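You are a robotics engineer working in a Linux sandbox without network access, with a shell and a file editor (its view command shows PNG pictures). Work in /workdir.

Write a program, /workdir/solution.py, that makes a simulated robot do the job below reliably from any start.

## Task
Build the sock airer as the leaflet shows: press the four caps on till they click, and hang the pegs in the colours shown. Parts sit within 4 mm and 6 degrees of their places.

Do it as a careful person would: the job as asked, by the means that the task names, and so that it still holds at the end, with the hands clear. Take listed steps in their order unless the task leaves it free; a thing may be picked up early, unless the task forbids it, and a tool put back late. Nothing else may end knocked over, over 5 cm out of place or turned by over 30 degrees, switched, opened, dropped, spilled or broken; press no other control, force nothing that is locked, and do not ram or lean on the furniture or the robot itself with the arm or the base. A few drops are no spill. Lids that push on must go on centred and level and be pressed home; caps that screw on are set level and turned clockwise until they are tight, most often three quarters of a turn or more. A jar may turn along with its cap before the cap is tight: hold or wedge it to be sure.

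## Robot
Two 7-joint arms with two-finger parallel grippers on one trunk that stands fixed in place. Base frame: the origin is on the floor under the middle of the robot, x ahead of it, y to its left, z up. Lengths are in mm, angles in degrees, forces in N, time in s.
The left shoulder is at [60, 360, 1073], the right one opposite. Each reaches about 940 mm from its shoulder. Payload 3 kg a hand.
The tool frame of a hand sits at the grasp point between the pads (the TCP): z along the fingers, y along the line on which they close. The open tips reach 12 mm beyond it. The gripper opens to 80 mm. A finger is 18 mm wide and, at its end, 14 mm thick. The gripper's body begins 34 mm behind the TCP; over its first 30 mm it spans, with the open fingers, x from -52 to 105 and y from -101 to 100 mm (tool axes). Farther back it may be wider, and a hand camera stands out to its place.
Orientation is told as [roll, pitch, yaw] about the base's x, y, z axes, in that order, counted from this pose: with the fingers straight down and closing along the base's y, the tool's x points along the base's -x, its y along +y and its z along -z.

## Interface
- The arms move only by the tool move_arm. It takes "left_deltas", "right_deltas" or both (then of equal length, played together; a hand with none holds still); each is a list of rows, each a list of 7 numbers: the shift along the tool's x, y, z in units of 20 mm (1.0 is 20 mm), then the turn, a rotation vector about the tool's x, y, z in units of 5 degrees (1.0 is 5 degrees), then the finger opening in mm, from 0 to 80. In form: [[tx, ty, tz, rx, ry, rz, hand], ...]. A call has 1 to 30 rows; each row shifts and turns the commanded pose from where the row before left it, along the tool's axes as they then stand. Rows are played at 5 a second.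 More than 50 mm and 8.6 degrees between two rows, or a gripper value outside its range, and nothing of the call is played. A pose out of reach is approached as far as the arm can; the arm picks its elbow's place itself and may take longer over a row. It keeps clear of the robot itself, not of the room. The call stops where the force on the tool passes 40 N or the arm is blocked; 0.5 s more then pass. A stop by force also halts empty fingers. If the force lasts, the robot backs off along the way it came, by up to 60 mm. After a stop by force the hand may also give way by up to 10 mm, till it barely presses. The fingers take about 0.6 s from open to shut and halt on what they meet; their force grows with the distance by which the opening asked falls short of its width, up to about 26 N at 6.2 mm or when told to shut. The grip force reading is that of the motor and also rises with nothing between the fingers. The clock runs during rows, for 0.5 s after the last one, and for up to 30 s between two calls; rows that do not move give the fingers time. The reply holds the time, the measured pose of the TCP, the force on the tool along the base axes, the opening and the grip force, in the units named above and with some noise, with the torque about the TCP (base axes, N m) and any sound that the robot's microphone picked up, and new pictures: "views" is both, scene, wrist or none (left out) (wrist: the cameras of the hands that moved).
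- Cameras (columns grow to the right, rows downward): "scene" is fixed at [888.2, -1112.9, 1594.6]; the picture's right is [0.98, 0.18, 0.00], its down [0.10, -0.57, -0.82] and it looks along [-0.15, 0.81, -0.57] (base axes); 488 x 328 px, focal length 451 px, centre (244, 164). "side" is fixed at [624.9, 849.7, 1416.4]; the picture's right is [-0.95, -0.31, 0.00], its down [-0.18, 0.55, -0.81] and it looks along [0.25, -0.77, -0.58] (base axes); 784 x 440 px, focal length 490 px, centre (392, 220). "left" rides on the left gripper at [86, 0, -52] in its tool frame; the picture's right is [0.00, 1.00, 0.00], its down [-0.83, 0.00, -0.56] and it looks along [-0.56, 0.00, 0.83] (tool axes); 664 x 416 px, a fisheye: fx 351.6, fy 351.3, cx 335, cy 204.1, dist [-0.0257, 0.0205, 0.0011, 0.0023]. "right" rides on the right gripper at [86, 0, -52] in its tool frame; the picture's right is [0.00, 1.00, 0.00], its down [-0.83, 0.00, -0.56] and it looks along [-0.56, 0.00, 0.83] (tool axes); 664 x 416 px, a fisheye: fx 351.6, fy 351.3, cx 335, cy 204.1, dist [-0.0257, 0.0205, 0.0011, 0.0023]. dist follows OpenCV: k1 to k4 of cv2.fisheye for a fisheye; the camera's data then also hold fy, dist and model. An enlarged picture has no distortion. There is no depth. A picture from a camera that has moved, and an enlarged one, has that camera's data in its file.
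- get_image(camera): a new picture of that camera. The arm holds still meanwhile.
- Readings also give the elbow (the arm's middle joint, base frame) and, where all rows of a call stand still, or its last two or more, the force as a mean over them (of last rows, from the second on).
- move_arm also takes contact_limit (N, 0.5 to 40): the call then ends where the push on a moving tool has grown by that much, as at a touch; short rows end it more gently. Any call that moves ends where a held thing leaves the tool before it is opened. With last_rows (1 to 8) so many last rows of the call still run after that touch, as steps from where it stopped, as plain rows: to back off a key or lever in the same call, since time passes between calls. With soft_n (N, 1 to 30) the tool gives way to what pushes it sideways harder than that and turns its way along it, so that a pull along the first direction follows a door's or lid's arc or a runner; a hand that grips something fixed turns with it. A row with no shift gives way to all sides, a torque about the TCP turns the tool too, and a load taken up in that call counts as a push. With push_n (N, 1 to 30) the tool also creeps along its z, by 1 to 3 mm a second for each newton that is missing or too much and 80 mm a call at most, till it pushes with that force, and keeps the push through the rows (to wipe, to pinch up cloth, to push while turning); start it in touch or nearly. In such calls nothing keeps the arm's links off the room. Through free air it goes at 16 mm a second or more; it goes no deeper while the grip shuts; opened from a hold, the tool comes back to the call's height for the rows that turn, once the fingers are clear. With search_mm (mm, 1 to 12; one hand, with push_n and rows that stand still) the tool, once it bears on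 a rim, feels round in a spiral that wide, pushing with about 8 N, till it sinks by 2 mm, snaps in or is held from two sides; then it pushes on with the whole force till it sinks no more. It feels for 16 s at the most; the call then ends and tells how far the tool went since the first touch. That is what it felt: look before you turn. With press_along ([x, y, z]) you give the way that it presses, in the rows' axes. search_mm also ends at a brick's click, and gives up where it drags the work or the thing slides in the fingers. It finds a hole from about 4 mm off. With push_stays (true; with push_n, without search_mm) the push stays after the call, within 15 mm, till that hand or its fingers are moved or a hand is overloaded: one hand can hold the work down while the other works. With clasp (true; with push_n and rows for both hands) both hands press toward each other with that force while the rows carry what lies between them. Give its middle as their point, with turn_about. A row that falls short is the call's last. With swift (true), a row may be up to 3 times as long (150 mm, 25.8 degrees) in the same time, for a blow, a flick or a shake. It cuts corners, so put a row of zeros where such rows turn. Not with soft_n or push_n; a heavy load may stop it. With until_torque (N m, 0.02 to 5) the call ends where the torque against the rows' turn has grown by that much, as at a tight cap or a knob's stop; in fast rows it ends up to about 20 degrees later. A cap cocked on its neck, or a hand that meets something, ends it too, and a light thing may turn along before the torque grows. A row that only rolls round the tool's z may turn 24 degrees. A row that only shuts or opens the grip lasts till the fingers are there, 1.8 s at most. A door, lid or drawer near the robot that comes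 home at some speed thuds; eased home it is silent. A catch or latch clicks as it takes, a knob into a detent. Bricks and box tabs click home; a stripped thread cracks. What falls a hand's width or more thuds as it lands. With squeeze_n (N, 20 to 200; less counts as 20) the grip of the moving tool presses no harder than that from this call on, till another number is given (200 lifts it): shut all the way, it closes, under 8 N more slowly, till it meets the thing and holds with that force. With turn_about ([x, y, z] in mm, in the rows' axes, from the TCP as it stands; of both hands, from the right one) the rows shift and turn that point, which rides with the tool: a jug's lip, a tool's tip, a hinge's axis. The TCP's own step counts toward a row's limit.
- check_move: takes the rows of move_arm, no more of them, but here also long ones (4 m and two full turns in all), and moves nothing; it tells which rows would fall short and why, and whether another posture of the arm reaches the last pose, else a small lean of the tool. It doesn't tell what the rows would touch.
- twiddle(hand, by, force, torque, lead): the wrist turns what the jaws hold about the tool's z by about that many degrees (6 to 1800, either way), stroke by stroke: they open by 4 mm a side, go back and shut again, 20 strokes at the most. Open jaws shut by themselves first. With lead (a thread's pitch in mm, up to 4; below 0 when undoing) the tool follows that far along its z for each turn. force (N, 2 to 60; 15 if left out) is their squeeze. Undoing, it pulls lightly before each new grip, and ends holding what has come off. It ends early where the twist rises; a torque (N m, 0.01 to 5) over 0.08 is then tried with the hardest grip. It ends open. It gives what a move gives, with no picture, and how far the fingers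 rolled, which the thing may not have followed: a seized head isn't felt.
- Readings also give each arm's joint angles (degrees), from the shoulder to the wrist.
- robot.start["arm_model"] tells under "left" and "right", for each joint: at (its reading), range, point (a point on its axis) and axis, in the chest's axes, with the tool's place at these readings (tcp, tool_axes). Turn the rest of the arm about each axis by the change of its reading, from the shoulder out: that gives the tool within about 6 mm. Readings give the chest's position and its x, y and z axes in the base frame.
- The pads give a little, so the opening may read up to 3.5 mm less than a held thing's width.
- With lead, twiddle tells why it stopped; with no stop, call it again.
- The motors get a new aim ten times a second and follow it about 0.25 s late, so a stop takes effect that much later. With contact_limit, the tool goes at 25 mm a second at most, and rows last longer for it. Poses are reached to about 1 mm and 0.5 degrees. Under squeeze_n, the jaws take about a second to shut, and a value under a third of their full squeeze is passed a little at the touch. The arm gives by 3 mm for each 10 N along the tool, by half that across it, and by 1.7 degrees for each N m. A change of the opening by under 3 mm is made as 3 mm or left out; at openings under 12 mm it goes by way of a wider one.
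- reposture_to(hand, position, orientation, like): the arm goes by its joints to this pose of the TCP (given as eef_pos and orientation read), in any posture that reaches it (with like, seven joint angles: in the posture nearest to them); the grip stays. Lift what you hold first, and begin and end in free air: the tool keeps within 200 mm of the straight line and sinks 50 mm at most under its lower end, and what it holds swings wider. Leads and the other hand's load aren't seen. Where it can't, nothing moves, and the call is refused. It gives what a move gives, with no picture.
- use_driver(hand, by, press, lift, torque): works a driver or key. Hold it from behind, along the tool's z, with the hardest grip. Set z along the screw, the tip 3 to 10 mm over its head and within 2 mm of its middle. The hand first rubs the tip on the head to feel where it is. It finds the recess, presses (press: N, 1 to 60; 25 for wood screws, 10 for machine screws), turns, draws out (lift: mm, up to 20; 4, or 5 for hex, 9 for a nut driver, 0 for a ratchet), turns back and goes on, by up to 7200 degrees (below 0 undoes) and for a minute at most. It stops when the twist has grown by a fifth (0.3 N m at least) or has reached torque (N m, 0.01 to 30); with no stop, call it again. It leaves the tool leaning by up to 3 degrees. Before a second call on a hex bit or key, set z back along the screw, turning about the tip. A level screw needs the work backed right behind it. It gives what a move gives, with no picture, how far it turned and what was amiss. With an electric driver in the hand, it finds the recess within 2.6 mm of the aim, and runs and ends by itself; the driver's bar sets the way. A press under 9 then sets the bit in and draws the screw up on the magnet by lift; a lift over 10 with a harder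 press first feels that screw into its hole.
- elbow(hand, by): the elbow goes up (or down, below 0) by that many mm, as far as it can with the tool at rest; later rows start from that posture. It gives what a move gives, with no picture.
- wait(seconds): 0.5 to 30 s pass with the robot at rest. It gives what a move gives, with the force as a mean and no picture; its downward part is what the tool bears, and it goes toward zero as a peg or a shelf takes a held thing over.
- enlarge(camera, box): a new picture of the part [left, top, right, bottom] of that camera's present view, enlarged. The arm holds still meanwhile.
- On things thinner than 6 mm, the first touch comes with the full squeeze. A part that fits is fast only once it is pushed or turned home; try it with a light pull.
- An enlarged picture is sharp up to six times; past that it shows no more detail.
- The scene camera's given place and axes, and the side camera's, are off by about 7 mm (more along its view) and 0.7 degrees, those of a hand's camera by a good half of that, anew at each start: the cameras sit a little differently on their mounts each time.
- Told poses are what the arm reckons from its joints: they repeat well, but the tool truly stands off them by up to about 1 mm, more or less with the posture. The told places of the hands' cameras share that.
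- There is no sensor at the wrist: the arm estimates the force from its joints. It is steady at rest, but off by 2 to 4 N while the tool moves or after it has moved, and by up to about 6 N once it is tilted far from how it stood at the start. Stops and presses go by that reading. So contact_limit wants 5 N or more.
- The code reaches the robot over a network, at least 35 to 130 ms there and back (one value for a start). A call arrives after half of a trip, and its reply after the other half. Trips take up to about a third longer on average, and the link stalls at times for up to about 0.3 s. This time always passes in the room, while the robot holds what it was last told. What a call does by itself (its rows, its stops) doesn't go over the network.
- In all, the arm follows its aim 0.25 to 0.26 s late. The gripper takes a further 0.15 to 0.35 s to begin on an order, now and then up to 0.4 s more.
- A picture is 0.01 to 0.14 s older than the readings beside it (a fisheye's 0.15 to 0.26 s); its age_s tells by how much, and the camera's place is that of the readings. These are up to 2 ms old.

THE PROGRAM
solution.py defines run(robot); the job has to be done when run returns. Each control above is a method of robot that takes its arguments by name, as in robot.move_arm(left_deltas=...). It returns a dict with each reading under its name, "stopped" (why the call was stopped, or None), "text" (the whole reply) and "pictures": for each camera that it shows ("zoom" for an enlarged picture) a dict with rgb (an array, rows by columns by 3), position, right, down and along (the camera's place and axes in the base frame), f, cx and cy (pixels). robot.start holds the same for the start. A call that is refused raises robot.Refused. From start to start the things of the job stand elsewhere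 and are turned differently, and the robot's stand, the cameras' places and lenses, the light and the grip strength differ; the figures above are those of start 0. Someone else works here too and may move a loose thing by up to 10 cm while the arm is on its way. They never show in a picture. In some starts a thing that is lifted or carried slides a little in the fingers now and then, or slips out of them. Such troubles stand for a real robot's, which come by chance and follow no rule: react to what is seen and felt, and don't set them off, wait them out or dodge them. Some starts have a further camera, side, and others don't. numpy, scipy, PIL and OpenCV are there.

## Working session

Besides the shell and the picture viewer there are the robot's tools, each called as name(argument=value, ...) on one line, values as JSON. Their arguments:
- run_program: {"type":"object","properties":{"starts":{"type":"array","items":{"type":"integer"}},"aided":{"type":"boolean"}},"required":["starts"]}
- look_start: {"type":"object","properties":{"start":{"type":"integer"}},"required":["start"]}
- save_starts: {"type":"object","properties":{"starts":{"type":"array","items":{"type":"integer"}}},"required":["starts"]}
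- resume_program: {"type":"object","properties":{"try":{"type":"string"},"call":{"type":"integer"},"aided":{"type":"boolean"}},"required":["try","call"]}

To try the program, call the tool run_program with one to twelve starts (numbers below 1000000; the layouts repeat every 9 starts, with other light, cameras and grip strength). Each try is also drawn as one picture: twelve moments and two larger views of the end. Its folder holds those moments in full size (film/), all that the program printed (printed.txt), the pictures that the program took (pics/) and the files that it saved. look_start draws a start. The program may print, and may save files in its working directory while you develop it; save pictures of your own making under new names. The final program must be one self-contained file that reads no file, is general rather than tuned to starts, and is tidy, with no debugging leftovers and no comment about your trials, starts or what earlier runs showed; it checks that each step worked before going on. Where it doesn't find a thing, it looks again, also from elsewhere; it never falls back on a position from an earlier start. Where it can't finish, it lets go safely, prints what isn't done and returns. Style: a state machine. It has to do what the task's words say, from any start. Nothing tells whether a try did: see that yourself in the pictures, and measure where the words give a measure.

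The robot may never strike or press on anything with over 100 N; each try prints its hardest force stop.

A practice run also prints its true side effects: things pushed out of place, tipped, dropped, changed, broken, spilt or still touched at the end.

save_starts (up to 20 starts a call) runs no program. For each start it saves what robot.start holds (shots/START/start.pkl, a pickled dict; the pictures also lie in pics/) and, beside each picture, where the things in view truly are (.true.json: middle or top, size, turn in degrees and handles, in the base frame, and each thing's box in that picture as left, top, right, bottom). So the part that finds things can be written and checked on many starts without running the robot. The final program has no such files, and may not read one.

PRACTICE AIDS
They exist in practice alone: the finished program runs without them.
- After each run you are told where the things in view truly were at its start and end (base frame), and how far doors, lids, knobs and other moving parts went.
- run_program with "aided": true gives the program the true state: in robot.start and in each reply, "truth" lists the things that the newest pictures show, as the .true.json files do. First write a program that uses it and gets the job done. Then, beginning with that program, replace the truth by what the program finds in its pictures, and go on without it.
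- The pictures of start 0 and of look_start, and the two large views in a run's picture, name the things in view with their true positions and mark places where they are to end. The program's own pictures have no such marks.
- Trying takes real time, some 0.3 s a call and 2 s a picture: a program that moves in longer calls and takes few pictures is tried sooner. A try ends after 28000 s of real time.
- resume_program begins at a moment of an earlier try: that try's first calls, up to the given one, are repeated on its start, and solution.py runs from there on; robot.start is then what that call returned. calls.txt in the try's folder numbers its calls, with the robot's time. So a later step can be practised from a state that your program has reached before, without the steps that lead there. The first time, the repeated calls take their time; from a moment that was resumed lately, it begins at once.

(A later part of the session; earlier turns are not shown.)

```bash
cd /workdir; cat src/c_shapes.py src/d_vision.py
```

```text
# --------------------------------------------------------------------------
# The parts of the kit
# --------------------------------------------------------------------------

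TABLE = 740.0
TRAY_HALF = np.array([95.8, 151.0])
TRAY_FLOOR, TRAY_RIM, SOCKET_TOP = 6.0, 17.0, 35.8
SOCKET_X, SOCKET_Y, SOCKET_HALF, MOUTH_HALF = 73.0, 128.0, 11.4, 8.3
LEG_SHOULDER, LEG_LENGTH = 174.0, 212.0
SLAT = 12.0           # thickness of rails and bars
PEG_HOLES = (75.0, 25.0, -25.0, -75.0)
PEG_NECK, PEG_LENGTH, PEG_IN_BLOCK = 67.0, 83.0, 5.0
CAP_HEIGHT = 19.5
BLOCK_HEIGHT, BLOCK_MARGIN = 32.0, 28.0
LEAFLET_HEIGHT = 270.0
ROWS = {"far": SOCKET_X, "near": -SOCKET_X}
SIDES = {"right": -SOCKET_Y, "left": SOCKET_Y}

# Colours as log(R/G) and log(B/G) less those of the table, and how far they may stray.
COLOURS = {
    "table": (0.0, 0.0, 0.10), "teal": (-1.05, 0.21, 0.62), "white": (-0.20, 0.20, 0.15),
    "grey": (-0.27, 0.28, 0.17), "wood": (0.03, -0.15, 0.11), "red": (0.90, 0.10, 0.42),
    "yellow": (0.03, -1.05, 0.55), "purple": (0.17, 0.85, 0.36), "blue": (-0.58, 0.73, 0.36)}
PEG_COLOURS = ("red", "yellow", "purple", "blue")


def ring(radius, z, centre=(0, 0), count=32):
    angles = np.linspace(0, 2 * np.pi, count, endpoint=False)
    return np.c_[centre[0] + radius * np.cos(angles), centre[1] + radius * np.sin(angles), np.full(count, z)]


def lathe(*profile):
    return np.vstack([ring(radius, z) for radius, z in profile])


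def rounded(half_x, half_y, radius, z):
    """The corners of a rectangle with rounded corners, counter-clockwise."""
    arcs = []
    for quarter, (sx, sy) in enumerate(((1, 1), (-1, 1), (-1, -1), (1, -1))):
        angles = np.radians(90 * quarter + np.linspace(0, 90, 5))
        arcs.append(np.c_[sx * (half_x - radius) + radius * np.cos(angles),
                          sy * (half_y - radius) + radius * np.sin(angles), np.full(5, z)])
    return np.vstack(arcs)


def along_loop(corners, spacing):
    """Evenly spaced points on a closed line, and its tangents there."""
    loop = np.vstack([corners, corners[:1]])
    steps = np.diff(loop, axis=0)
    run = np.r_[0, np.cumsum(np.linalg.norm(steps, axis=1))]
    at = np.arange(spacing / 2, run[-1], spacing)
    index = np.searchsorted(run, at) - 1
    return loop[index] + unit(steps[index]) * (at - run[index])[:, None], unit(steps[index])


def face_edges(loops):
    """Edge points of a flat face, as rows of point, way out of the face, and face normal."""
    rows = []
    for corners, spacing, is_hole, normal in loops:
        points, tangents = along_loop(corners, spacing)
        out = np.cross(tangents, UP) * (-1 if is_hole else 1)
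        rows.append(np.c_[points, out, np.tile(normal, (len(points), 1))])
    return np.vstack(rows)


@dataclass
class Shape:
    """What a part looks like and how much room it takes, in its own frame."""
    solids: list                 # convex pieces, for the outline
    boxes: list                  # for clearances and lines of sight
    creases: np.ndarray = field(default_factory=lambda: np.zeros((0, 9)))
    axis: int = 2                # the long axis, or the axis of a round part
    width: float = 0.0           # across the fingers

    def __post_init__(self):
        self.corners = np.vstack(self.solids or [self.creases[:, :3]])
        self.centre = (self.corners.min(0) + self.corners.max(0)) / 2
        skins = [place(pose, grid(*[np.linspace(-h, h, max(2, int(h / 7) + 1)) for h in half]))
                 for pose, half in self.boxes]
        self.skin = np.vstack(skins or [self.corners])


def tiles(corners, along_x, along_y):
    """Cuts a slab into pieces, which stay convex in a fisheye's picture."""
    xs, ys = (np.linspace(corners[:, k].min(), corners[:, k].max(), n + 1) for k, n in enumerate((along_x, along_y)))
    return [np.unique(np.clip(corners, (xs[i], ys[j], -1e3), (xs[i + 1], ys[j + 1], 1e3)), axis=0)
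            for i in range(along_x) for j in range(along_y)]


def slat_shape(half_length, half_width, holes):
    loops = []
    for side in (1, -1):
        z = side * SLAT / 2
        loops.append((rounded(half_length, half_width, 6, z), 4.0, False, side * UP))
        loops += [(ring(radius, z, (x, 0)), 1.3, True, side * UP) for x, radius in holes]
    body = np.vstack([rounded(half_length, half_width, 6, z) for z in (-SLAT / 2, SLAT / 2)])
    bulk = box((-half_length, half_length), (-half_width, half_width), (-SLAT / 2, SLAT / 2))
    return Shape(tiles(body, 5, 1), [bulk], face_edges(loops), axis=0, width=2 * half_width)


def socket_edges():
    """The edges round a socket's top, and those at the foot of the chamfer in its mouth."""
    rows = []
    for out in map(direction, (0, 90, 180, 270)):
        across = np.linspace(-0.9, 0.9, 14)[:, None] * np.cross(UP, out)
        rows.append(np.c_[SOCKET_HALF * (out + across) + SOCKET_TOP * UP, np.tile((*-UP, *out), (14, 1))])
        rows.append(np.c_[MOUTH_HALF * (out + across) + (SOCKET_TOP - 1.7) * UP,
                          np.tile((*-out, *unit(UP - out)), (14, 1))])
    return np.vstack(rows)


def base_shape():
    hx, hy = TRAY_HALF
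    levels = ((3.5, 0.0), (2.6, 2.0), (0.0, TRAY_RIM - 1.2), (1.0, TRAY_RIM))
    tray = np.vstack([rounded(hx - inset, hy - inset, 11 - inset, z) for inset, z in levels])
    solids, creases = tiles(tray, 3, 5), []
    boxes = [box((-hx, hx), (-hy, hy), (0, TRAY_FLOOR))]
    for side in (1, -1):
        boxes.append(box((side * (hx - 3), side * hx), (-hy, hy), (0, TRAY_RIM)))
        boxes.append(box((-hx, hx), (side * (hy - 3), side * hy), (0, TRAY_RIM)))
    for x, y in grid((SOCKET_X, -SOCKET_X), (SOCKET_Y, -SOCKET_Y)):
        xs, ys = (x - SOCKET_HALF, x + SOCKET_HALF), (y - SOCKET_HALF, y + SOCKET_HALF)
        solids.append(grid(xs, ys, (TRAY_FLOOR, SOCKET_TOP)))
        boxes.append(box(xs, ys, (0, SOCKET_TOP)))
        creases.append(socket_edges() + np.r_[x, y, np.zeros(7)])
    return Shape(solids, boxes, np.vstack(creases), axis=1)


def leg_shape():
    def square(half, *heights):
        return grid((-half, half), (-half, half), heights)
    solids = [np.vstack([square(6, 0), square(8, 3, 60)]), square(8, 60, 120), square(8, 120, LEG_SHOULDER),
              lathe((5, LEG_SHOULDER), (5, LEG_LENGTH - 6), (1.9, LEG_LENGTH))]
    boxes = [box((-8, 8), (-8, 8), (0, LEG_SHOULDER)), box((-5, 5), (-5, 5), (LEG_SHOULDER, LEG_LENGTH))]
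    return Shape(solids, boxes, width=16.0)


def peg_shape(sunk=0.0):
    tip = ((5.9, sunk),) if sunk else ((3, 0), (5.9, 6))
    solids = [lathe(*tip, (5.9, PEG_NECK)),
              lathe((8.8, PEG_NECK), (10, PEG_NECK + 2), (10, PEG_LENGTH - 4.6), (7, PEG_LENGTH))]
    boxes = [box((-5.5, 5.5), (-5.5, 5.5), (0, PEG_NECK)), box((-9.5, 9.5), (-9.5, 9.5), (PEG_NECK, PEG_LENGTH))]
    return Shape(solids, boxes, width=20.0)


def cap_shape():
    solid = lathe((9.9, 0), (9.9, CAP_HEIGHT - 4.2), (8.6, CAP_HEIGHT - 1.7), (6.7, CAP_HEIGHT))
    return Shape([solid], [box((-9.5, 9.5), (-9.5, 9.5), (0, CAP_HEIGHT))], width=20.0)


def finger_shape(opening):
    """The edges of the black pads and grey fingers; the way out leads to the darker side."""
    edges = (((9, 9.45, -4.7), (9, 9.45, 8.3), -Y), ((9, 14.25, -4.7), (9, 14.25, 8.3), Y),
             ((9, 2.5, 9.3), (9, 8.4, 9.3), -UP), ((9, 10.4, 9.3), (9, 13.2, 9.3), UP),
             ((-9, 3, -5.6), (-9, 7.5, -5.6), UP), ((9, 16.7, -7.55), (9, 24.7, -20.05), (0, 0.84, 0.54)))
    rows = []
    for start, end, out in edges:
        points = np.linspace(start, end, int(np.linalg.norm(np.subtract(end, start)) / 0.7))
        rows.append(np.c_[points + opening / 2 * Y, np.tile((*out, *X), (len(points), 1))])
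    rows = np.vstack(rows)
    return Shape([], [], np.vstack([rows, rows * np.tile((1, -1, 1), 3)]))


SHAPES = {
    "base": base_shape(), "leg": leg_shape(), "peg": peg_shape(), "cap": cap_shape(),
    "rail": slat_shape(86, 11, [(SOCKET_X, 5.7), (-SOCKET_X, 5.7)]),
    "bar": slat_shape(141, 13, [(SOCKET_Y, 5.5), (-SOCKET_Y, 5.5)] + [(x, 6.4) for x in PEG_HOLES])}
PEG_ABOVE_BLOCK = peg_shape(BLOCK_HEIGHT - PEG_IN_BLOCK)
KIT_COLOURS = {"base": "teal", "leg": "white", "rail": "grey", "bar": "wood", "cap": "teal"}


# How a part can rest on a level surface: its pose above that surface.
ON_ITS_SIDE = turn(Y, -90)
RESTING = {
    "base": [np.eye(4)], "rail": [pose_of(SLAT / 2 * UP)], "bar": [pose_of(SLAT / 2 * UP)],
    "leg": [pose_of((LEG_LENGTH / 2, 0, 8), ON_ITS_SIDE)],
    "cap": [np.eye(4), pose_of((CAP_HEIGHT / 2, 0, 10), ON_ITS_SIDE), pose_of(CAP_HEIGHT * UP, turn(Y, 180))],
    "peg": [pose_of(PEG_IN_BLOCK * UP), pose_of((PEG_LENGTH / 2, 0, 5.5), turn(Y, -86.3))]}


@dataclass(eq=False)
class Part:
    kind: str
    colour: str
    pose: np.ndarray

    @property
    def shape(self):
        return SHAPES[self.kind]

    @property
    def centre(self):
        return place(self.pose, self.shape.centre)

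    @property
    def boxes(self):
        return placed_boxes(self.pose, self.shape.boxes)

    @property
    def skin(self):
        return place(self.pose, self.shape.skin)

    @property
    def upright(self):
        return self.pose[2, 2] > 0.9

# --------------------------------------------------------------------------
# Pictures, and fitting shapes to their edges
# --------------------------------------------------------------------------

def tones(rgb):
    """log(R/G), log(B/G) and log brightness: shade changes only the last."""
    logs = np.log(np.maximum(rgb, 0) + 2)
    return np.stack([logs[..., 0] - logs[..., 1], logs[..., 2] - logs[..., 1], logs[..., 1]], -1)


def likeness(tone, colour):
    """Near 1 where the tone (less the table's) has that colour, near 0 elsewhere."""
    red, blue, spread = COLOURS[colour]
    off = np.hypot(tone[..., 0] - red, tone[..., 1] - blue) / spread
    return 1 / (1 + off ** 4)


class Lens:
    """Maps points to pixels for a camera at a pose (x right, y down, z ahead)."""

    def __init__(self, picture, pose):
        self.pose, self.eye = pose, pose[:3, 3]
        self.size = np.array(picture["rgb"].shape[1::-1])
        self.focus = np.array([picture["f"], picture.get("fy", picture["f"])])
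        self.centre = np.array([picture["cx"], picture["cy"]]) - 0.5
        self.bend = picture["dist"] if picture.get("model") == "fisheye" else None

    def depth(self, points):
        return (points - self.eye) @ self.pose[:3, 2]

    def pixels(self, points):
        local = (np.asarray(points, float) - self.eye) @ self.pose[:3, :3]
        if self.bend is None:
            return self.centre + self.focus * local[..., :2] / np.maximum(local[..., 2:], 1.0)
        side = np.linalg.norm(local[..., :2], axis=-1, keepdims=True) + 1e-9
        angle = np.minimum(np.arctan2(side, local[..., 2:]), 1.5)
        angle = angle * (1 + sum(k * angle ** (2 * i + 2) for i, k in enumerate(self.bend)))
        return self.centre + self.focus * local[..., :2] * angle / side

    def rays(self, pixels):
        flat = (np.asarray(pixels, float) - self.centre) / self.focus
        if self.bend is not None:
            bent = np.linalg.norm(flat, axis=-1, keepdims=True) + 1e-9
            angle = bent
            for _ in range(6):
                angle = bent / (1 + sum(k * angle ** (2 * i + 2) for i, k in enumerate(self.bend)))
            flat = flat * np.tan(angle) / bent
        return unit(np.concatenate([flat, np.ones_like(flat[..., :1])], -1) @ self.pose[:3, :3].T)

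    def on_level(self, pixels, z):
        rays = self.rays(pixels)
        return self.eye + rays * (z - self.eye[2]) / np.minimum(rays[..., 2:], -1e-6)

    def frames(self, pixels, margin=0.0):
        return np.all((pixels >= margin) & (pixels <= self.size - 1 - margin), axis=-1)


class View(Lens):
    """A picture with its camera, the table's tone in it, and the hand that is in the way."""

    def __init__(self, picture, pose, table_tone, hand=()):
        super().__init__(picture, pose)
        self.rgb = picture["rgb"].astype(np.float32)
        self.table_tone, self.hand = table_tone, list(hand)

    def sample(self, pixels, image=None):
        pixels = np.asarray(pixels, np.float32)
        rows = pixels.reshape(len(pixels), -1, 2)
        image = self.rgb if image is None else image
        values = cv2.remap(image, rows[..., 0], rows[..., 1], cv2.INTER_LINEAR, borderMode=cv2.BORDER_REPLICATE)
        return values.reshape(pixels.shape[:-1] + image.shape[2:])

    def tone_image(self, blur=1.0):
        return tones(cv2.GaussianBlur(self.rgb, (0, 0), blur)) - self.table_tone.astype(np.float32)


@dataclass
class Fit:
    pose: np.ndarray
    support: float = 0.0     # the share of the visible edge points that lie on an edge
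    seen: int = 0            # how many edge points were visible

    def good(self, support=0.55, seen=25):
        return self.support >= support and self.seen >= seen


def outline(view, shape, pose, spacing=4.0):
    """Points of the shape on its outline in this view, and the outward ways in the picture."""
    hulls, points, normals = [], [np.zeros((0, 3))], [np.zeros((0, 2))]
    for solid in shape.solids:
        world = place(pose, solid)
        if view.depth(world).min() < 8:
            continue
        pixels = view.pixels(world)
        order = cv2.convexHull(pixels.astype(np.float32), returnPoints=False)[:, 0]
        if len(order) < 3:
            continue
        loop = np.r_[order, order[:1]]
        steps = np.diff(pixels[loop], axis=0)
        lengths = np.linalg.norm(steps, axis=1) + 1e-9
        run = np.r_[0, np.cumsum(lengths)]
        at = np.arange(spacing / 2, run[-1], max(spacing, run[-1] / 250))
        index = np.searchsorted(run, at) - 1
        share = ((at - run[index]) / lengths[index])[:, None]
        points.append(solid[loop[index]] * (1 - share) + solid[loop[index + 1]] * share)
        out = unit(steps)[:, ::-1] * (1, -1)
        out *= np.sign(np.sum(out * (pixels[order] - pixels[order].mean(0)), axis=1, keepdims=True))
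        normals.append(out[index])
        hulls.append((out, np.sum(out * pixels[order], axis=1)))
    points, normals = np.vstack(points), np.vstack(normals)
    beyond = view.pixels(place(pose, points)) + 1.5 * normals
    free = np.ones(len(points), bool)
    for out, limits in hulls:
        free &= np.any(beyond @ out.T > limits, axis=1)
    return points[free], normals[free]


def edge_points(view, shape, pose, blockers):
    """The shape's visible edge points, their outward ways, and which of them are creases."""
    points, normals = outline(view, shape, pose)
    creases = shape.creases
    at = place(pose, creases[:, :3])
    facing = np.sum(unit(view.eye - at) * (creases[:, 6:] @ pose[:3, :3].T), axis=1) > 0.2
    creases, at = creases[facing], at[facing]
    tangents = np.cross(creases[:, 3:6], creases[:, 6:]) @ pose[:3, :3].T
    across = unit(view.pixels(at + 0.1 * tangents) - view.pixels(at))[:, ::-1] * (1, -1)
    outward = view.pixels(at + 0.1 * creases[:, 3:6] @ pose[:3, :3].T) - view.pixels(at)
    across *= np.sign(np.sum(across * outward, axis=1, keepdims=True))
    is_crease = np.r_[np.zeros(len(points), bool), np.ones(len(creases), bool)]
    points, normals = np.vstack([points, creases[:, :3]]), np.vstack([normals, across])
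    world = place(pose, points)
    visible = view.frames(view.pixels(world), 6) & (view.depth(world) > 8)
    visible[visible] = ~blockers.hide(view.eye, world[visible], 1.0)
    return points[visible], normals[visible], is_crease[visible]


def edge_candidates(view, pixels, normals, is_crease, colour, reach):
    """Along each normal: the places of edges, and how well each suits the part's edge."""
    steps = np.arange(-reach - 6, reach + 7)
    line = pixels[:, None] + steps[:, None] * normals[:, None]
    tangents = (normals[:, ::-1] * (1, -1))[:, None]
    profile = np.mean([view.sample(line + s * tangents) for s in (-2.4, -1.2, 0, 1.2, 2.4)], axis=0)
    smooth = cv2.GaussianBlur(profile, (7, 1), 1.0)
    slope = np.linalg.norm(np.gradient(smooth, axis=1), axis=2)
    means = tones(cv2.blur(profile, (3, 1))) - view.table_tone
    inside, outside = np.roll(means, 3, axis=1), np.roll(means, -3, axis=1)
    darker = np.clip((inside[..., 2] - outside[..., 2]) / 0.3, 0, 1)
    contrast = np.clip(np.linalg.norm(inside - outside, axis=2) / 0.25, 0, 1)
    if colour is None:
        suits = darker
    else:
        own, other = likeness(inside, colour), likeness(outside, colour)
        change = np.clip(own - other, 0, 1)
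        suits = np.where(is_crease[:, None], own * np.maximum(darker, 0.6 * change),
                         np.maximum(change * contrast, 0.3 * own * contrast))
    left, right = np.roll(slope, 1, axis=1), np.roll(slope, -1, axis=1)
    peak = (slope >= left) & (slope > right) & (np.abs(steps) <= reach) & view.frames(line, 3)
    strongest = cv2.dilate(slope, np.ones((1, 9), np.uint8))
    suits = suits * peak * (slope / (strongest + 1e-6)) ** 2 * slope / (slope + 0.02 * smooth.mean(2) + 0.3)
    return steps + 0.5 * (left - right) / np.minimum(left - 2 * slope + right, -1e-6) * peak, suits


def fit_shape(sights, colour, pose, slack, reach=5.0, frame=np.eye(3), pivot=None, blockers=()):
    """Moves a part from its guessed pose till its edges lie on those of the pictures.

    sights are pairs of a view and a shape; slack says how far the part may shift along
    and turn about the axes of frame; reach is how far an edge is sought.
    """
    pivot = place(pose, sights[0][1].centre) if pivot is None else pivot
    slack = np.asarray(slack, float)

    def moved(change):
        axes = Rotation.from_rotvec(frame @ np.radians(change[3:] * slack[3:])).as_matrix()
        return pose_of(pivot + frame @ (change[:3] * slack[:3]) - axes @ pivot, axes) @ pose

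    change, result = np.zeros(6), Fit(pose)
    for span in np.geomspace(reach, 0.7, 7):
        now, rows = moved(change), []
        nudged = [moved(change + 1e-3 * e) for e in np.eye(6)]
        for view, shape in sights:
            points, normals, is_crease = edge_points(view, shape, now, Boxes(view.hand + list(blockers)))
            if not len(points):
                continue
            pixels = view.pixels(place(now, points))
            scale = view.focus[0] / view.depth(place(now, points))
            window = np.maximum(span * scale, 2.5)
            places, suits = edge_candidates(view, pixels, normals, is_crease, colour, int(min(window.max(), 90)))
            best = np.argmax(suits * np.exp(-(places / window[:, None]) ** 2), axis=1)
            pick = np.arange(len(points)), best
            slopes = [np.sum((view.pixels(place(p, points)) - pixels) * normals, axis=1) * 1e3 for p in nudged]
            unit_error = np.maximum(0.25 * span * scale, 0.6)
            rows.append(np.c_[np.c_[np.array(slopes).T, places[pick]] / unit_error[:, None], suits[pick]])
        if sum(len(r) for r in rows) < 8:
            return Fit(pose)
        rows = np.vstack(rows)
        slopes, offsets, suits = rows[:, :6], rows[:, 6], rows[:, 7]
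        step = np.zeros(6)
        for width in (4.0, 2.0, 1.5, 1.0, 1.0):
            weights = suits / (1 + ((offsets - slopes @ step) / width) ** 2) ** 2
            step = np.linalg.solve((slopes.T * weights) @ slopes + np.eye(6), (slopes.T * weights) @ offsets - change)
        change = change + step
        hits = (np.abs(offsets - slopes @ step) < 2.2) & (suits > 0.08)
        result = Fit(moved(change), hits.mean(), len(hits))
    return result



def coverage(view, shape, pose, colour, blockers=()):
    """How much more of the part's colour lies just within its outline than just beyond it."""
    points, normals, is_crease = edge_points(view, shape, pose, Boxes(view.hand + list(blockers)))
    world, normals = place(pose, points[~is_crease]), normals[~is_crease]
    if len(world) < 5:
        return 0.0
    pixels, step = view.pixels(world), normals * (view.focus[0] / view.depth(world))[:, None]
    inside, outside = (likeness(tones(np.mean([view.sample(pixels + mm * step) for mm in band], axis=0))
                                - view.table_tone, colour) for band in ((-3, -4, -5), (3, 4, 5)))
    return float(np.mean(np.maximum(inside - outside, 0)))
```

```bash
cd /workdir; cat src/e_arm.py src/f_finding.py
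```

```text
# --------------------------------------------------------------------------
# Driving an arm
# --------------------------------------------------------------------------

ROW_SHIFT, ROW_TURN, MOST_ROWS = 42.0, 8.0, 30
IN_HAND = (4, 0.4, 4, 0.7, 6, 0.7)      # the freedom of a held part, in the tool's axes
SLIDES = sorted(grid((0, -6, 6), (0, 6), (0, -8, 8, -18, 18)), key=np.linalg.norm)


def between(start, end, share):
    change = Rotation.from_matrix(start[:3, :3].T @ end[:3, :3]).as_rotvec()
    return pose_of(start[:3, 3] + share * (end[:3, 3] - start[:3, 3]),
                   start[:3, :3] @ Rotation.from_rotvec(share * change).as_matrix())


def paced(path, step):
    """Cuts a path into rows of at most that step, which start and end gently."""
    spans = [max(shift / step, angle / ROW_TURN, 1e-6) for shift, angle in map(apart, path, path[1:])]
    run = np.r_[0, np.cumsum(spans)]
    speeds = np.ones(max(1, int(np.ceil(run[-1]))))
    if step > 15:
        speeds = np.r_[0.5, speeds[1:], 0.6, 0.25]
    poses = []
    for at in np.cumsum(speeds) / speeds.sum() * run[-1]:
        k = min(np.searchsorted(run, at), len(spans)) - 1
        poses.append(between(path[k], path[k + 1], (at - run[k]) / spans[k]))
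    return poses


def picture_pose(picture):
    axes = np.c_[picture["right"], picture["down"], picture["along"]]
    return pose_of(picture["position"], Rotation.from_matrix(axes).as_matrix())


class Arm:
    """One arm with its hand and the camera on it."""

    def __init__(self, robot, name):
        self.robot, self.name, self.side = robot, name, 1 if name == "left" else -1
        chest = pose_of(robot.start["chest position"], np.array(robot.start["chest axes"]).T)
        self.kinematics = Kinematics(robot.start["arm_model"][name], chest, -self.side)
        self.read(robot.start)
        self.asked = self.opening
        picture = robot.start["pictures"].get(name) or self.snap()
        self.mount = inverse(self.pose) @ picture_pose(picture)         # the camera, as told
        self.mount_error, self.calibrated = np.eye(4), False
        self.table_tone = np.zeros(3)
        self.load, self.hold = None, None                               # a held part and its place in the hand

    @property
    def parking(self):
        return pose_of((430, self.side * 480, 1080), hand_axes(0))

    @property
    def parked(self):
        return apart(self.pose, self.parking)[0] < 30

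    def read(self, reply):
        name = self.name
        axes = Rotation.from_euler("xyz", reply[name + "_orientation"], degrees=True).as_matrix()
        self.pose = pose_of(reply[name + "_eef_pos"], axes @ FINGERS_DOWN)
        self.joints = np.array(reply[name + "_joint angles"], float)
        self.opening = reply[name + "_grip_width"]
        return reply

    def follow(self, path, step=ROW_SHIFT, rest=0, opening=None, **options):
        """Plays a path from the present pose, then sets the fingers and rests; gives the last reply."""
        poses = [self.pose] + paced([self.pose] + list(path), step)
        rows = []
        for before, after in zip(poses, poses[1:]):
            change = inverse(before) @ after
            turning = Rotation.from_matrix(change[:3, :3]).as_rotvec(degrees=True)
            rows.append([float(v) for v in (*change[:3, 3] / 20, *turning / 5, self.asked)])
        self.asked = self.asked if opening is None else opening
        return self.play(rows + [self.still_row()] * rest, **options)

    def still_row(self):
        return [0.0] * 6 + [float(self.asked)]

    def play(self, rows, **options):
        for chunk in np.array_split(np.array(rows), -(-len(rows) // MOST_ROWS)):
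            reply = self.read(self.robot.move_arm(**{self.name + "_deltas": chunk.tolist()}, **options))
            if reply["stopped"]:
                break
        if self.load:
            self.load.pose = self.pose @ self.hold
        return reply

    def go(self, *path, step=ROW_SHIFT, rest=0, opening=None):
        """A move through free air, which has to arrive."""
        stopped = self.follow(path, step, rest, opening)["stopped"]
        self.check_load()
        shift, angle = apart(self.pose, path[-1])
        if stopped or shift > 20 or angle > 5:
            raise Trouble(f"the {self.name} arm did not arrive: {stopped or 'out of reach'}")

    def settle(self, pose, tolerance=0.5):
        for _ in range(3):
            shift, angle = apart(self.pose, pose)
            if shift < tolerance and angle < tolerance:
                break
            self.go(pose, step=10)

    def feel(self, pose, limit=8.0, step=5.0):
        """Moves slowly till there or till something pushes back; gives the reply."""
        reply = self.follow([pose], step, contact_limit=limit)
        self.check_load()
        return reply

    def grip(self, opening, rest=1):
        self.asked = opening
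        return self.play([self.still_row()] * rest)

    def holds(self, width):
        return width - 4.5 < self.opening < width + 1.5

    def check_load(self):
        if self.load and self.opening < 0.4 * self.load.shape.width:
            raise Trouble(f"the {self.load.kind} has slipped from the {self.name} hand")

    def snap(self):
        return self.robot.get_image(camera=self.name)["pictures"][self.name]

    def view_of(self, picture):
        told = pose_of(place(self.pose, self.mount[:3, 3]), picture_pose(picture)[:3, :3])
        camera = self.pose @ self.mount_error @ inverse(self.pose) @ told
        return View(picture, camera, self.table_tone, placed_boxes(self.pose, hand_boxes(self.opening)))

    def look(self):
        view = self.view_of(self.snap())
        self.check_load()
        return view

    def enlarge(self, corners):
        reply = self.robot.enlarge(camera=self.name, box=[int(v) for v in corners])
        return self.view_of(reply["pictures"]["zoom"])

    def calibrate(self):
        """Finds how the camera really sits, from pictures of the fingers at two openings."""
        sights = []
        for opening in (30, 80):
            self.grip(opening, rest=3)
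            sights.append((View(self.snap(), self.mount, np.zeros(3)), finger_shape(self.opening)))
        frame, eye = self.mount[:3, :3], self.mount[:3, 3]
        fits = [fit_shape(sights, None, pose_of(frame @ guess), (2.5, 2.5, 4, 0.25, 0.25, 0.25), 3, frame, eye)
                for guess in grid((0, -3, 3), (0, -3, 3), (0, -5, 5))]
        best = max(fits, key=lambda fit: fit.support)
        self.calibrated = best.good(0.6)
        if self.calibrated:
            self.mount_error = inverse(best.pose)

    def find_load(self, view, blockers):
        """Sees how the held part really sits between the fingers."""
        load, best = self.load, Fit(self.load.pose)
        for dx, dz, swing in SLIDES:
            guess = self.pose @ pose_of((dx, 0, dz), turn(Y, swing)) @ self.hold
            fit = fit_shape([(view, load.shape)], load.colour, guess, IN_HAND, 4, self.pose[:3, :3], self.pose[:3, 3],
                            blockers)
            best = max(best, fit, key=lambda item: item.support * item.good(0))
            if best.good(0.8):
                break
        if not best.good(0.45):
            raise Trouble(f"the {load.kind} sits badly in the {self.name} hand")
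        load.pose, self.hold = best.pose, inverse(self.pose) @ best.pose


# --------------------------------------------------------------------------
# Finding the parts on the table
# --------------------------------------------------------------------------

CELL = 2.5
MAP_CORNER = np.array([470.0, -720.0])
MAP_SIZE = (264, 576)
MAP_CELLS = MAP_CORNER + CELL * np.moveaxis(np.indices(MAP_SIZE), 0, -1)
FLAT = (10, 10, 0.01, 0.01, 0.01, 6)       # the freedom of a part that lies on the table
UPRIGHT = (10, 10, 0.01, 0.01, 0.01, 0.01)


def cells_of(points):
    """The map's row and column under each point."""
    cells = np.rint((np.asarray(points)[..., :2] - MAP_CORNER) / CELL).astype(int)
    return tuple(np.moveaxis(np.clip(cells, 0, np.subtract(MAP_SIZE, 1)), -1, 0))


def shown(view, blockers):
    """The pixels of a view in which neither the hand nor one of these boxes stands."""
    columns, rows = np.meshgrid(*[np.arange(2, n, 4) for n in view.size])
    ends = view.eye + 2000 * view.rays(np.c_[columns.ravel(), rows.ravel()])
    hidden = Boxes(view.hand + list(blockers)).hide(view.eye, ends, 1.5).reshape(rows.shape)
    return cv2.resize(1.0 - hidden.astype(np.float32), tuple(view.size.tolist()))


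class TableMap:
    """The table as seen from straight above, put together from several views."""

    def __init__(self, views, blockers=()):
        self.views, self.blockers = views, list(blockers)
        self.images = [np.dstack([view.tone_image(0.7), shown(view, blockers)]) for view in views]
        self.levels = {}

    def level(self, z):
        """For each view, the tones on this level and how much its word counts there."""
        if z not in self.levels:
            points = np.dstack([MAP_CELLS, np.full(MAP_SIZE, z)])
            self.levels[z] = []
            for view, image in zip(self.views, self.images):
                pixels = view.pixels(points)
                values = view.sample(pixels, image)
                steepness = (view.eye[2] - z) / np.sum((points - view.eye) ** 2, axis=-1) * 400
                weight = (values[..., 3] > 0.9) * view.frames(pixels, 1) * steepness ** 3
                self.levels[z].append((values[..., :3], weight.astype(np.float32)))
        return self.levels[z]

    def weight(self, z=TABLE):
        return sum(weight for _, weight in self.level(z))

    def colour(self, name, z):
        return sum(likeness(tone, name) * weight for tone, weight in self.level(z)) / (self.weight(z) + 1e-9)

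    def guesses(self, kind, colour, resting, count):
        """The poses at which the part's footprint best covers its colour."""
        corners = place(resting, SHAPES[kind].corners)
        standing = kind == "peg" and resting[2, 2] > 0.9
        level = TABLE + (corners[:, 2].max() - 8 if standing else min(corners[:, 2].max() * 0.6, 10))
        picture = self.colour(colour, round(level)).astype(np.float32)
        reach = int(np.linalg.norm(corners[:, :2], axis=1).max() / CELL) + 7
        is_round = kind in ("cap", "peg") and abs(resting[2, 2]) > 0.9
        yaws = [0] if is_round else np.arange(-90, 90, min(30, 180 / round(reach / 1.4)))
        scores = []
        for yaw in yaws:
            hull = cv2.convexHull(np.rint(16 * (corners @ turn(UP, yaw).T / CELL + reach)[:, 1::-1]).astype(np.int32))
            inside = cv2.fillConvexPoly(np.zeros((2 * reach + 1,) * 2, np.uint8), hull, 1, shift=4)
            away, depth = (cv2.distanceTransform(mask, cv2.DIST_L2, 3) for mask in (1 - inside, inside))
            core, fringe = depth > 1.2, (away > 1.5) & (away < 4.5)
            scores.append(cv2.filter2D(picture, -1, core / core.sum() - fringe / fringe.sum(), borderType=0))
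        best, which = np.max(scores, axis=0), np.argmax(scores, axis=0)
        peaks = np.argwhere((best == cv2.dilate(best, np.ones((9, 9), np.uint8))) & (best > 0.2))
        peaks = sorted(map(tuple, peaks), key=lambda cell: -best[cell])[:count]
        ends = (0,) if is_round or kind in ("base", "rail", "bar") else (0, 180)
        return [flat_pose(*MAP_CELLS[cell], TABLE, yaws[which[cell]] + end) @ resting for cell in peaks for end in ends]

    def sight_weights(self, part):
        """How well each view shows the part."""
        level = self.level(round(part.centre[2] / 20) * 20)
        return np.array([weight[cells_of(part.skin)].mean() for _, weight in level])

    def examine(self, part, reach=7.0):
        """Fits the part in the views that show it well, and marks how sure it is, from 0 to 1."""
        weights = np.sqrt(self.sight_weights(part))
        chosen = [k for k in np.argsort(-weights)[:2] if weights[k] >= 0.4 * weights.max()]
        fits = [refit(part, self.views[k], reach, self.blockers) for k in chosen]
        marks = [(fit.support + coverage(self.views[k], visible_shape(part), fit.pose, part.colour, self.blockers)) / 2
                 for k, fit in zip(chosen, fits)]
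        part.pose = fits[int(np.argmax(marks * weights[chosen]))].pose
        return np.average(marks, weights=weights[chosen] + 1e-9)

    def find(self, kind, colour, count, resting):
        """Parts of this kind with their marks; false ones may be among them."""
        parts = [Part(kind, colour, guess) for guess in self.guesses(kind, colour, resting, count + 3)]
        return [(part, self.examine(part)) for part in parts]

    def ground(self):
        """How far each cell is from the table's edge or the leaflet, and boxes round the leaflet."""
        seen = self.weight() > 1e-3
        bare = opened(seen & (self.colour("table", TABLE) > 0.3), 9)
        if not bare.any():
            raise Trouble("the table is not in view")
        _, labels = cv2.connectedComponents(opened(bare | ~seen, 5))
        bare &= labels == np.bincount(labels[bare > 0]).argmax()
        table = cv2.fillConvexPoly(np.zeros(MAP_SIZE, np.uint8), cv2.convexHull(cv2.findNonZero(bare)), 1)
        light = sum(tone[..., 2] * weight for tone, weight in self.level(TABLE)) > 0
        _, labels = cv2.connectedComponents(opened(table & seen & ~bare, 17))
        walls = []
        for label in np.flatnonzero(np.bincount(labels[light], minlength=1)[1:] * CELL ** 2 > 12000) + 1:
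            cells = MAP_CELLS[labels == label]
            for y in np.arange(cells[:, 1].min(), cells[:, 1].max(), 50):
                xs = cells[np.abs(cells[:, 1] - y - 25) <= 25, 0]
                walls.append(box((xs.min(), xs.max() + 100), (y, y + 50), (TABLE, TABLE + LEAFLET_HEIGHT)))
        to_walls = Boxes(walls).distance(np.dstack([MAP_CELLS, np.full(MAP_SIZE, TABLE + 50)]))
        return np.clip(to_walls, 0, CELL * cv2.distanceTransform(table, cv2.DIST_L2, 5)), walls


def opened(mask, size):
    return cv2.morphologyEx(mask.astype(np.uint8), cv2.MORPH_OPEN, np.ones((size, size), np.uint8))


def commonest_tone(view):
    """The tone that most of the table has in this view."""
    points = grid(np.arange(600, 960, 8), np.arange(-550, 550, 8), (TABLE,))
    pixels = view.pixels(points)
    found = tones(view.sample(pixels[view.frames(pixels) & ~Boxes(view.hand).hide(view.eye, points, 2)]))
    tone = np.median(found, axis=0)
    for _ in range(3):
        tone = np.median(found[np.linalg.norm(found[:, :2] - tone[:2], axis=1) < 0.15], axis=0)
    return tone


def visible_shape(part):
    return PEG_ABOVE_BLOCK if part.kind == "peg" and part.upright else part.shape


def refit(part, view, reach, blockers=()):
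    """Fits a part that rests on the table or stands in the peg block."""
    slack = UPRIGHT if part.kind in ("cap", "peg") and abs(part.pose[2, 2]) > 0.9 else FLAT
    return fit_shape([(view, visible_shape(part))], part.colour, part.pose, slack, reach, blockers=blockers)


def overlap(a, b):
    """The larger share of either part that lies in the other."""
    return max(np.mean(Boxes(p.boxes).distance(q.skin) < 3) for p, q in ((a, b), (b, a)))


def block_round(pegs):
    """The peg block, as a box round the pegs that stand in it."""
    centre, size, yaw = cv2.minAreaRect(np.array([peg.pose[:2, 3] for peg in pegs], np.float32))
    half = np.r_[np.array(size) / 2 + BLOCK_MARGIN, BLOCK_HEIGHT / 2]
    return [(flat_pose(*centre, TABLE + BLOCK_HEIGHT / 2, yaw), half)]


# --------------------------------------------------------------------------
# Reading the leaflet
# --------------------------------------------------------------------------

def plan_windows(view):
    """Windows round the teal patches on paper, the largest first: one is the plan from above."""
    tone = view.tone_image()
    paper = likeness(tone, "white") > 0.3
    _, _, stats, _ = cv2.connectedComponentsWithStats(opened(likeness(tone, "teal") > 0.5, 3))
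    windows = []
    for left, top, width, height, area in sorted(stats[1:], key=lambda row: -row[4]):
        middle, half = np.array([left + width / 2, top + height / 2]), 0.85 * max(width, height) + 8
        low, high = np.maximum(middle - half, 0).astype(int), np.minimum(middle + half, view.size).astype(int)
        if area > 80 and paper[low[1]:high[1], low[0]:high[0]].mean() > 0.3:
            windows.append((*low, *high))
    return windows[:3]


def read_plan(view):
    """Each bar's peg colours from left to right, if this view shows the plan; else None."""
    tone = view.tone_image(1.5)
    inked = opened(tone[..., 2] < np.percentile(tone[..., 2], 85) - 0.35, 7)
    _, labels = cv2.connectedComponents(inked)
    label = labels[view.size[1] // 2, view.size[0] // 2]
    if not label:
        return None
    pixels = np.argwhere(labels == label)[::5, ::-1].astype(np.float32)
    rays = view.rays(pixels)
    up_and_left = np.c_[np.arcsin(rays[:, 2]), np.arctan2(rays[:, 1], rays[:, 0])]
    signs = grid((1, -1), (1, -1))
    corners = pixels[np.argmax(up_and_left / up_and_left.std(0) @ signs.T, axis=0)]
    onto = cv2.getPerspectiveTransform((signs * (TRAY_HALF - 3)).astype(np.float32), corners)

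    def colour_at(x, y):
        spots = cv2.perspectiveTransform(ring(4, 0, (x, y), 8)[None, :, :2], onto)[0]
        found = np.median(view.sample(spots, tone), axis=0)
        return max(COLOURS, key=lambda name: likeness(found, name))

    rows = {row: [colour_at(x, y) for y in PEG_HOLES] for row, x in ROWS.items()}
    has_caps = all(colour_at(x, y) == "teal" for x, y in signs * (SOCKET_X, SOCKET_Y))
    return rows if has_caps and set(rows["far"] + rows["near"]) <= set(PEG_COLOURS) else None
```

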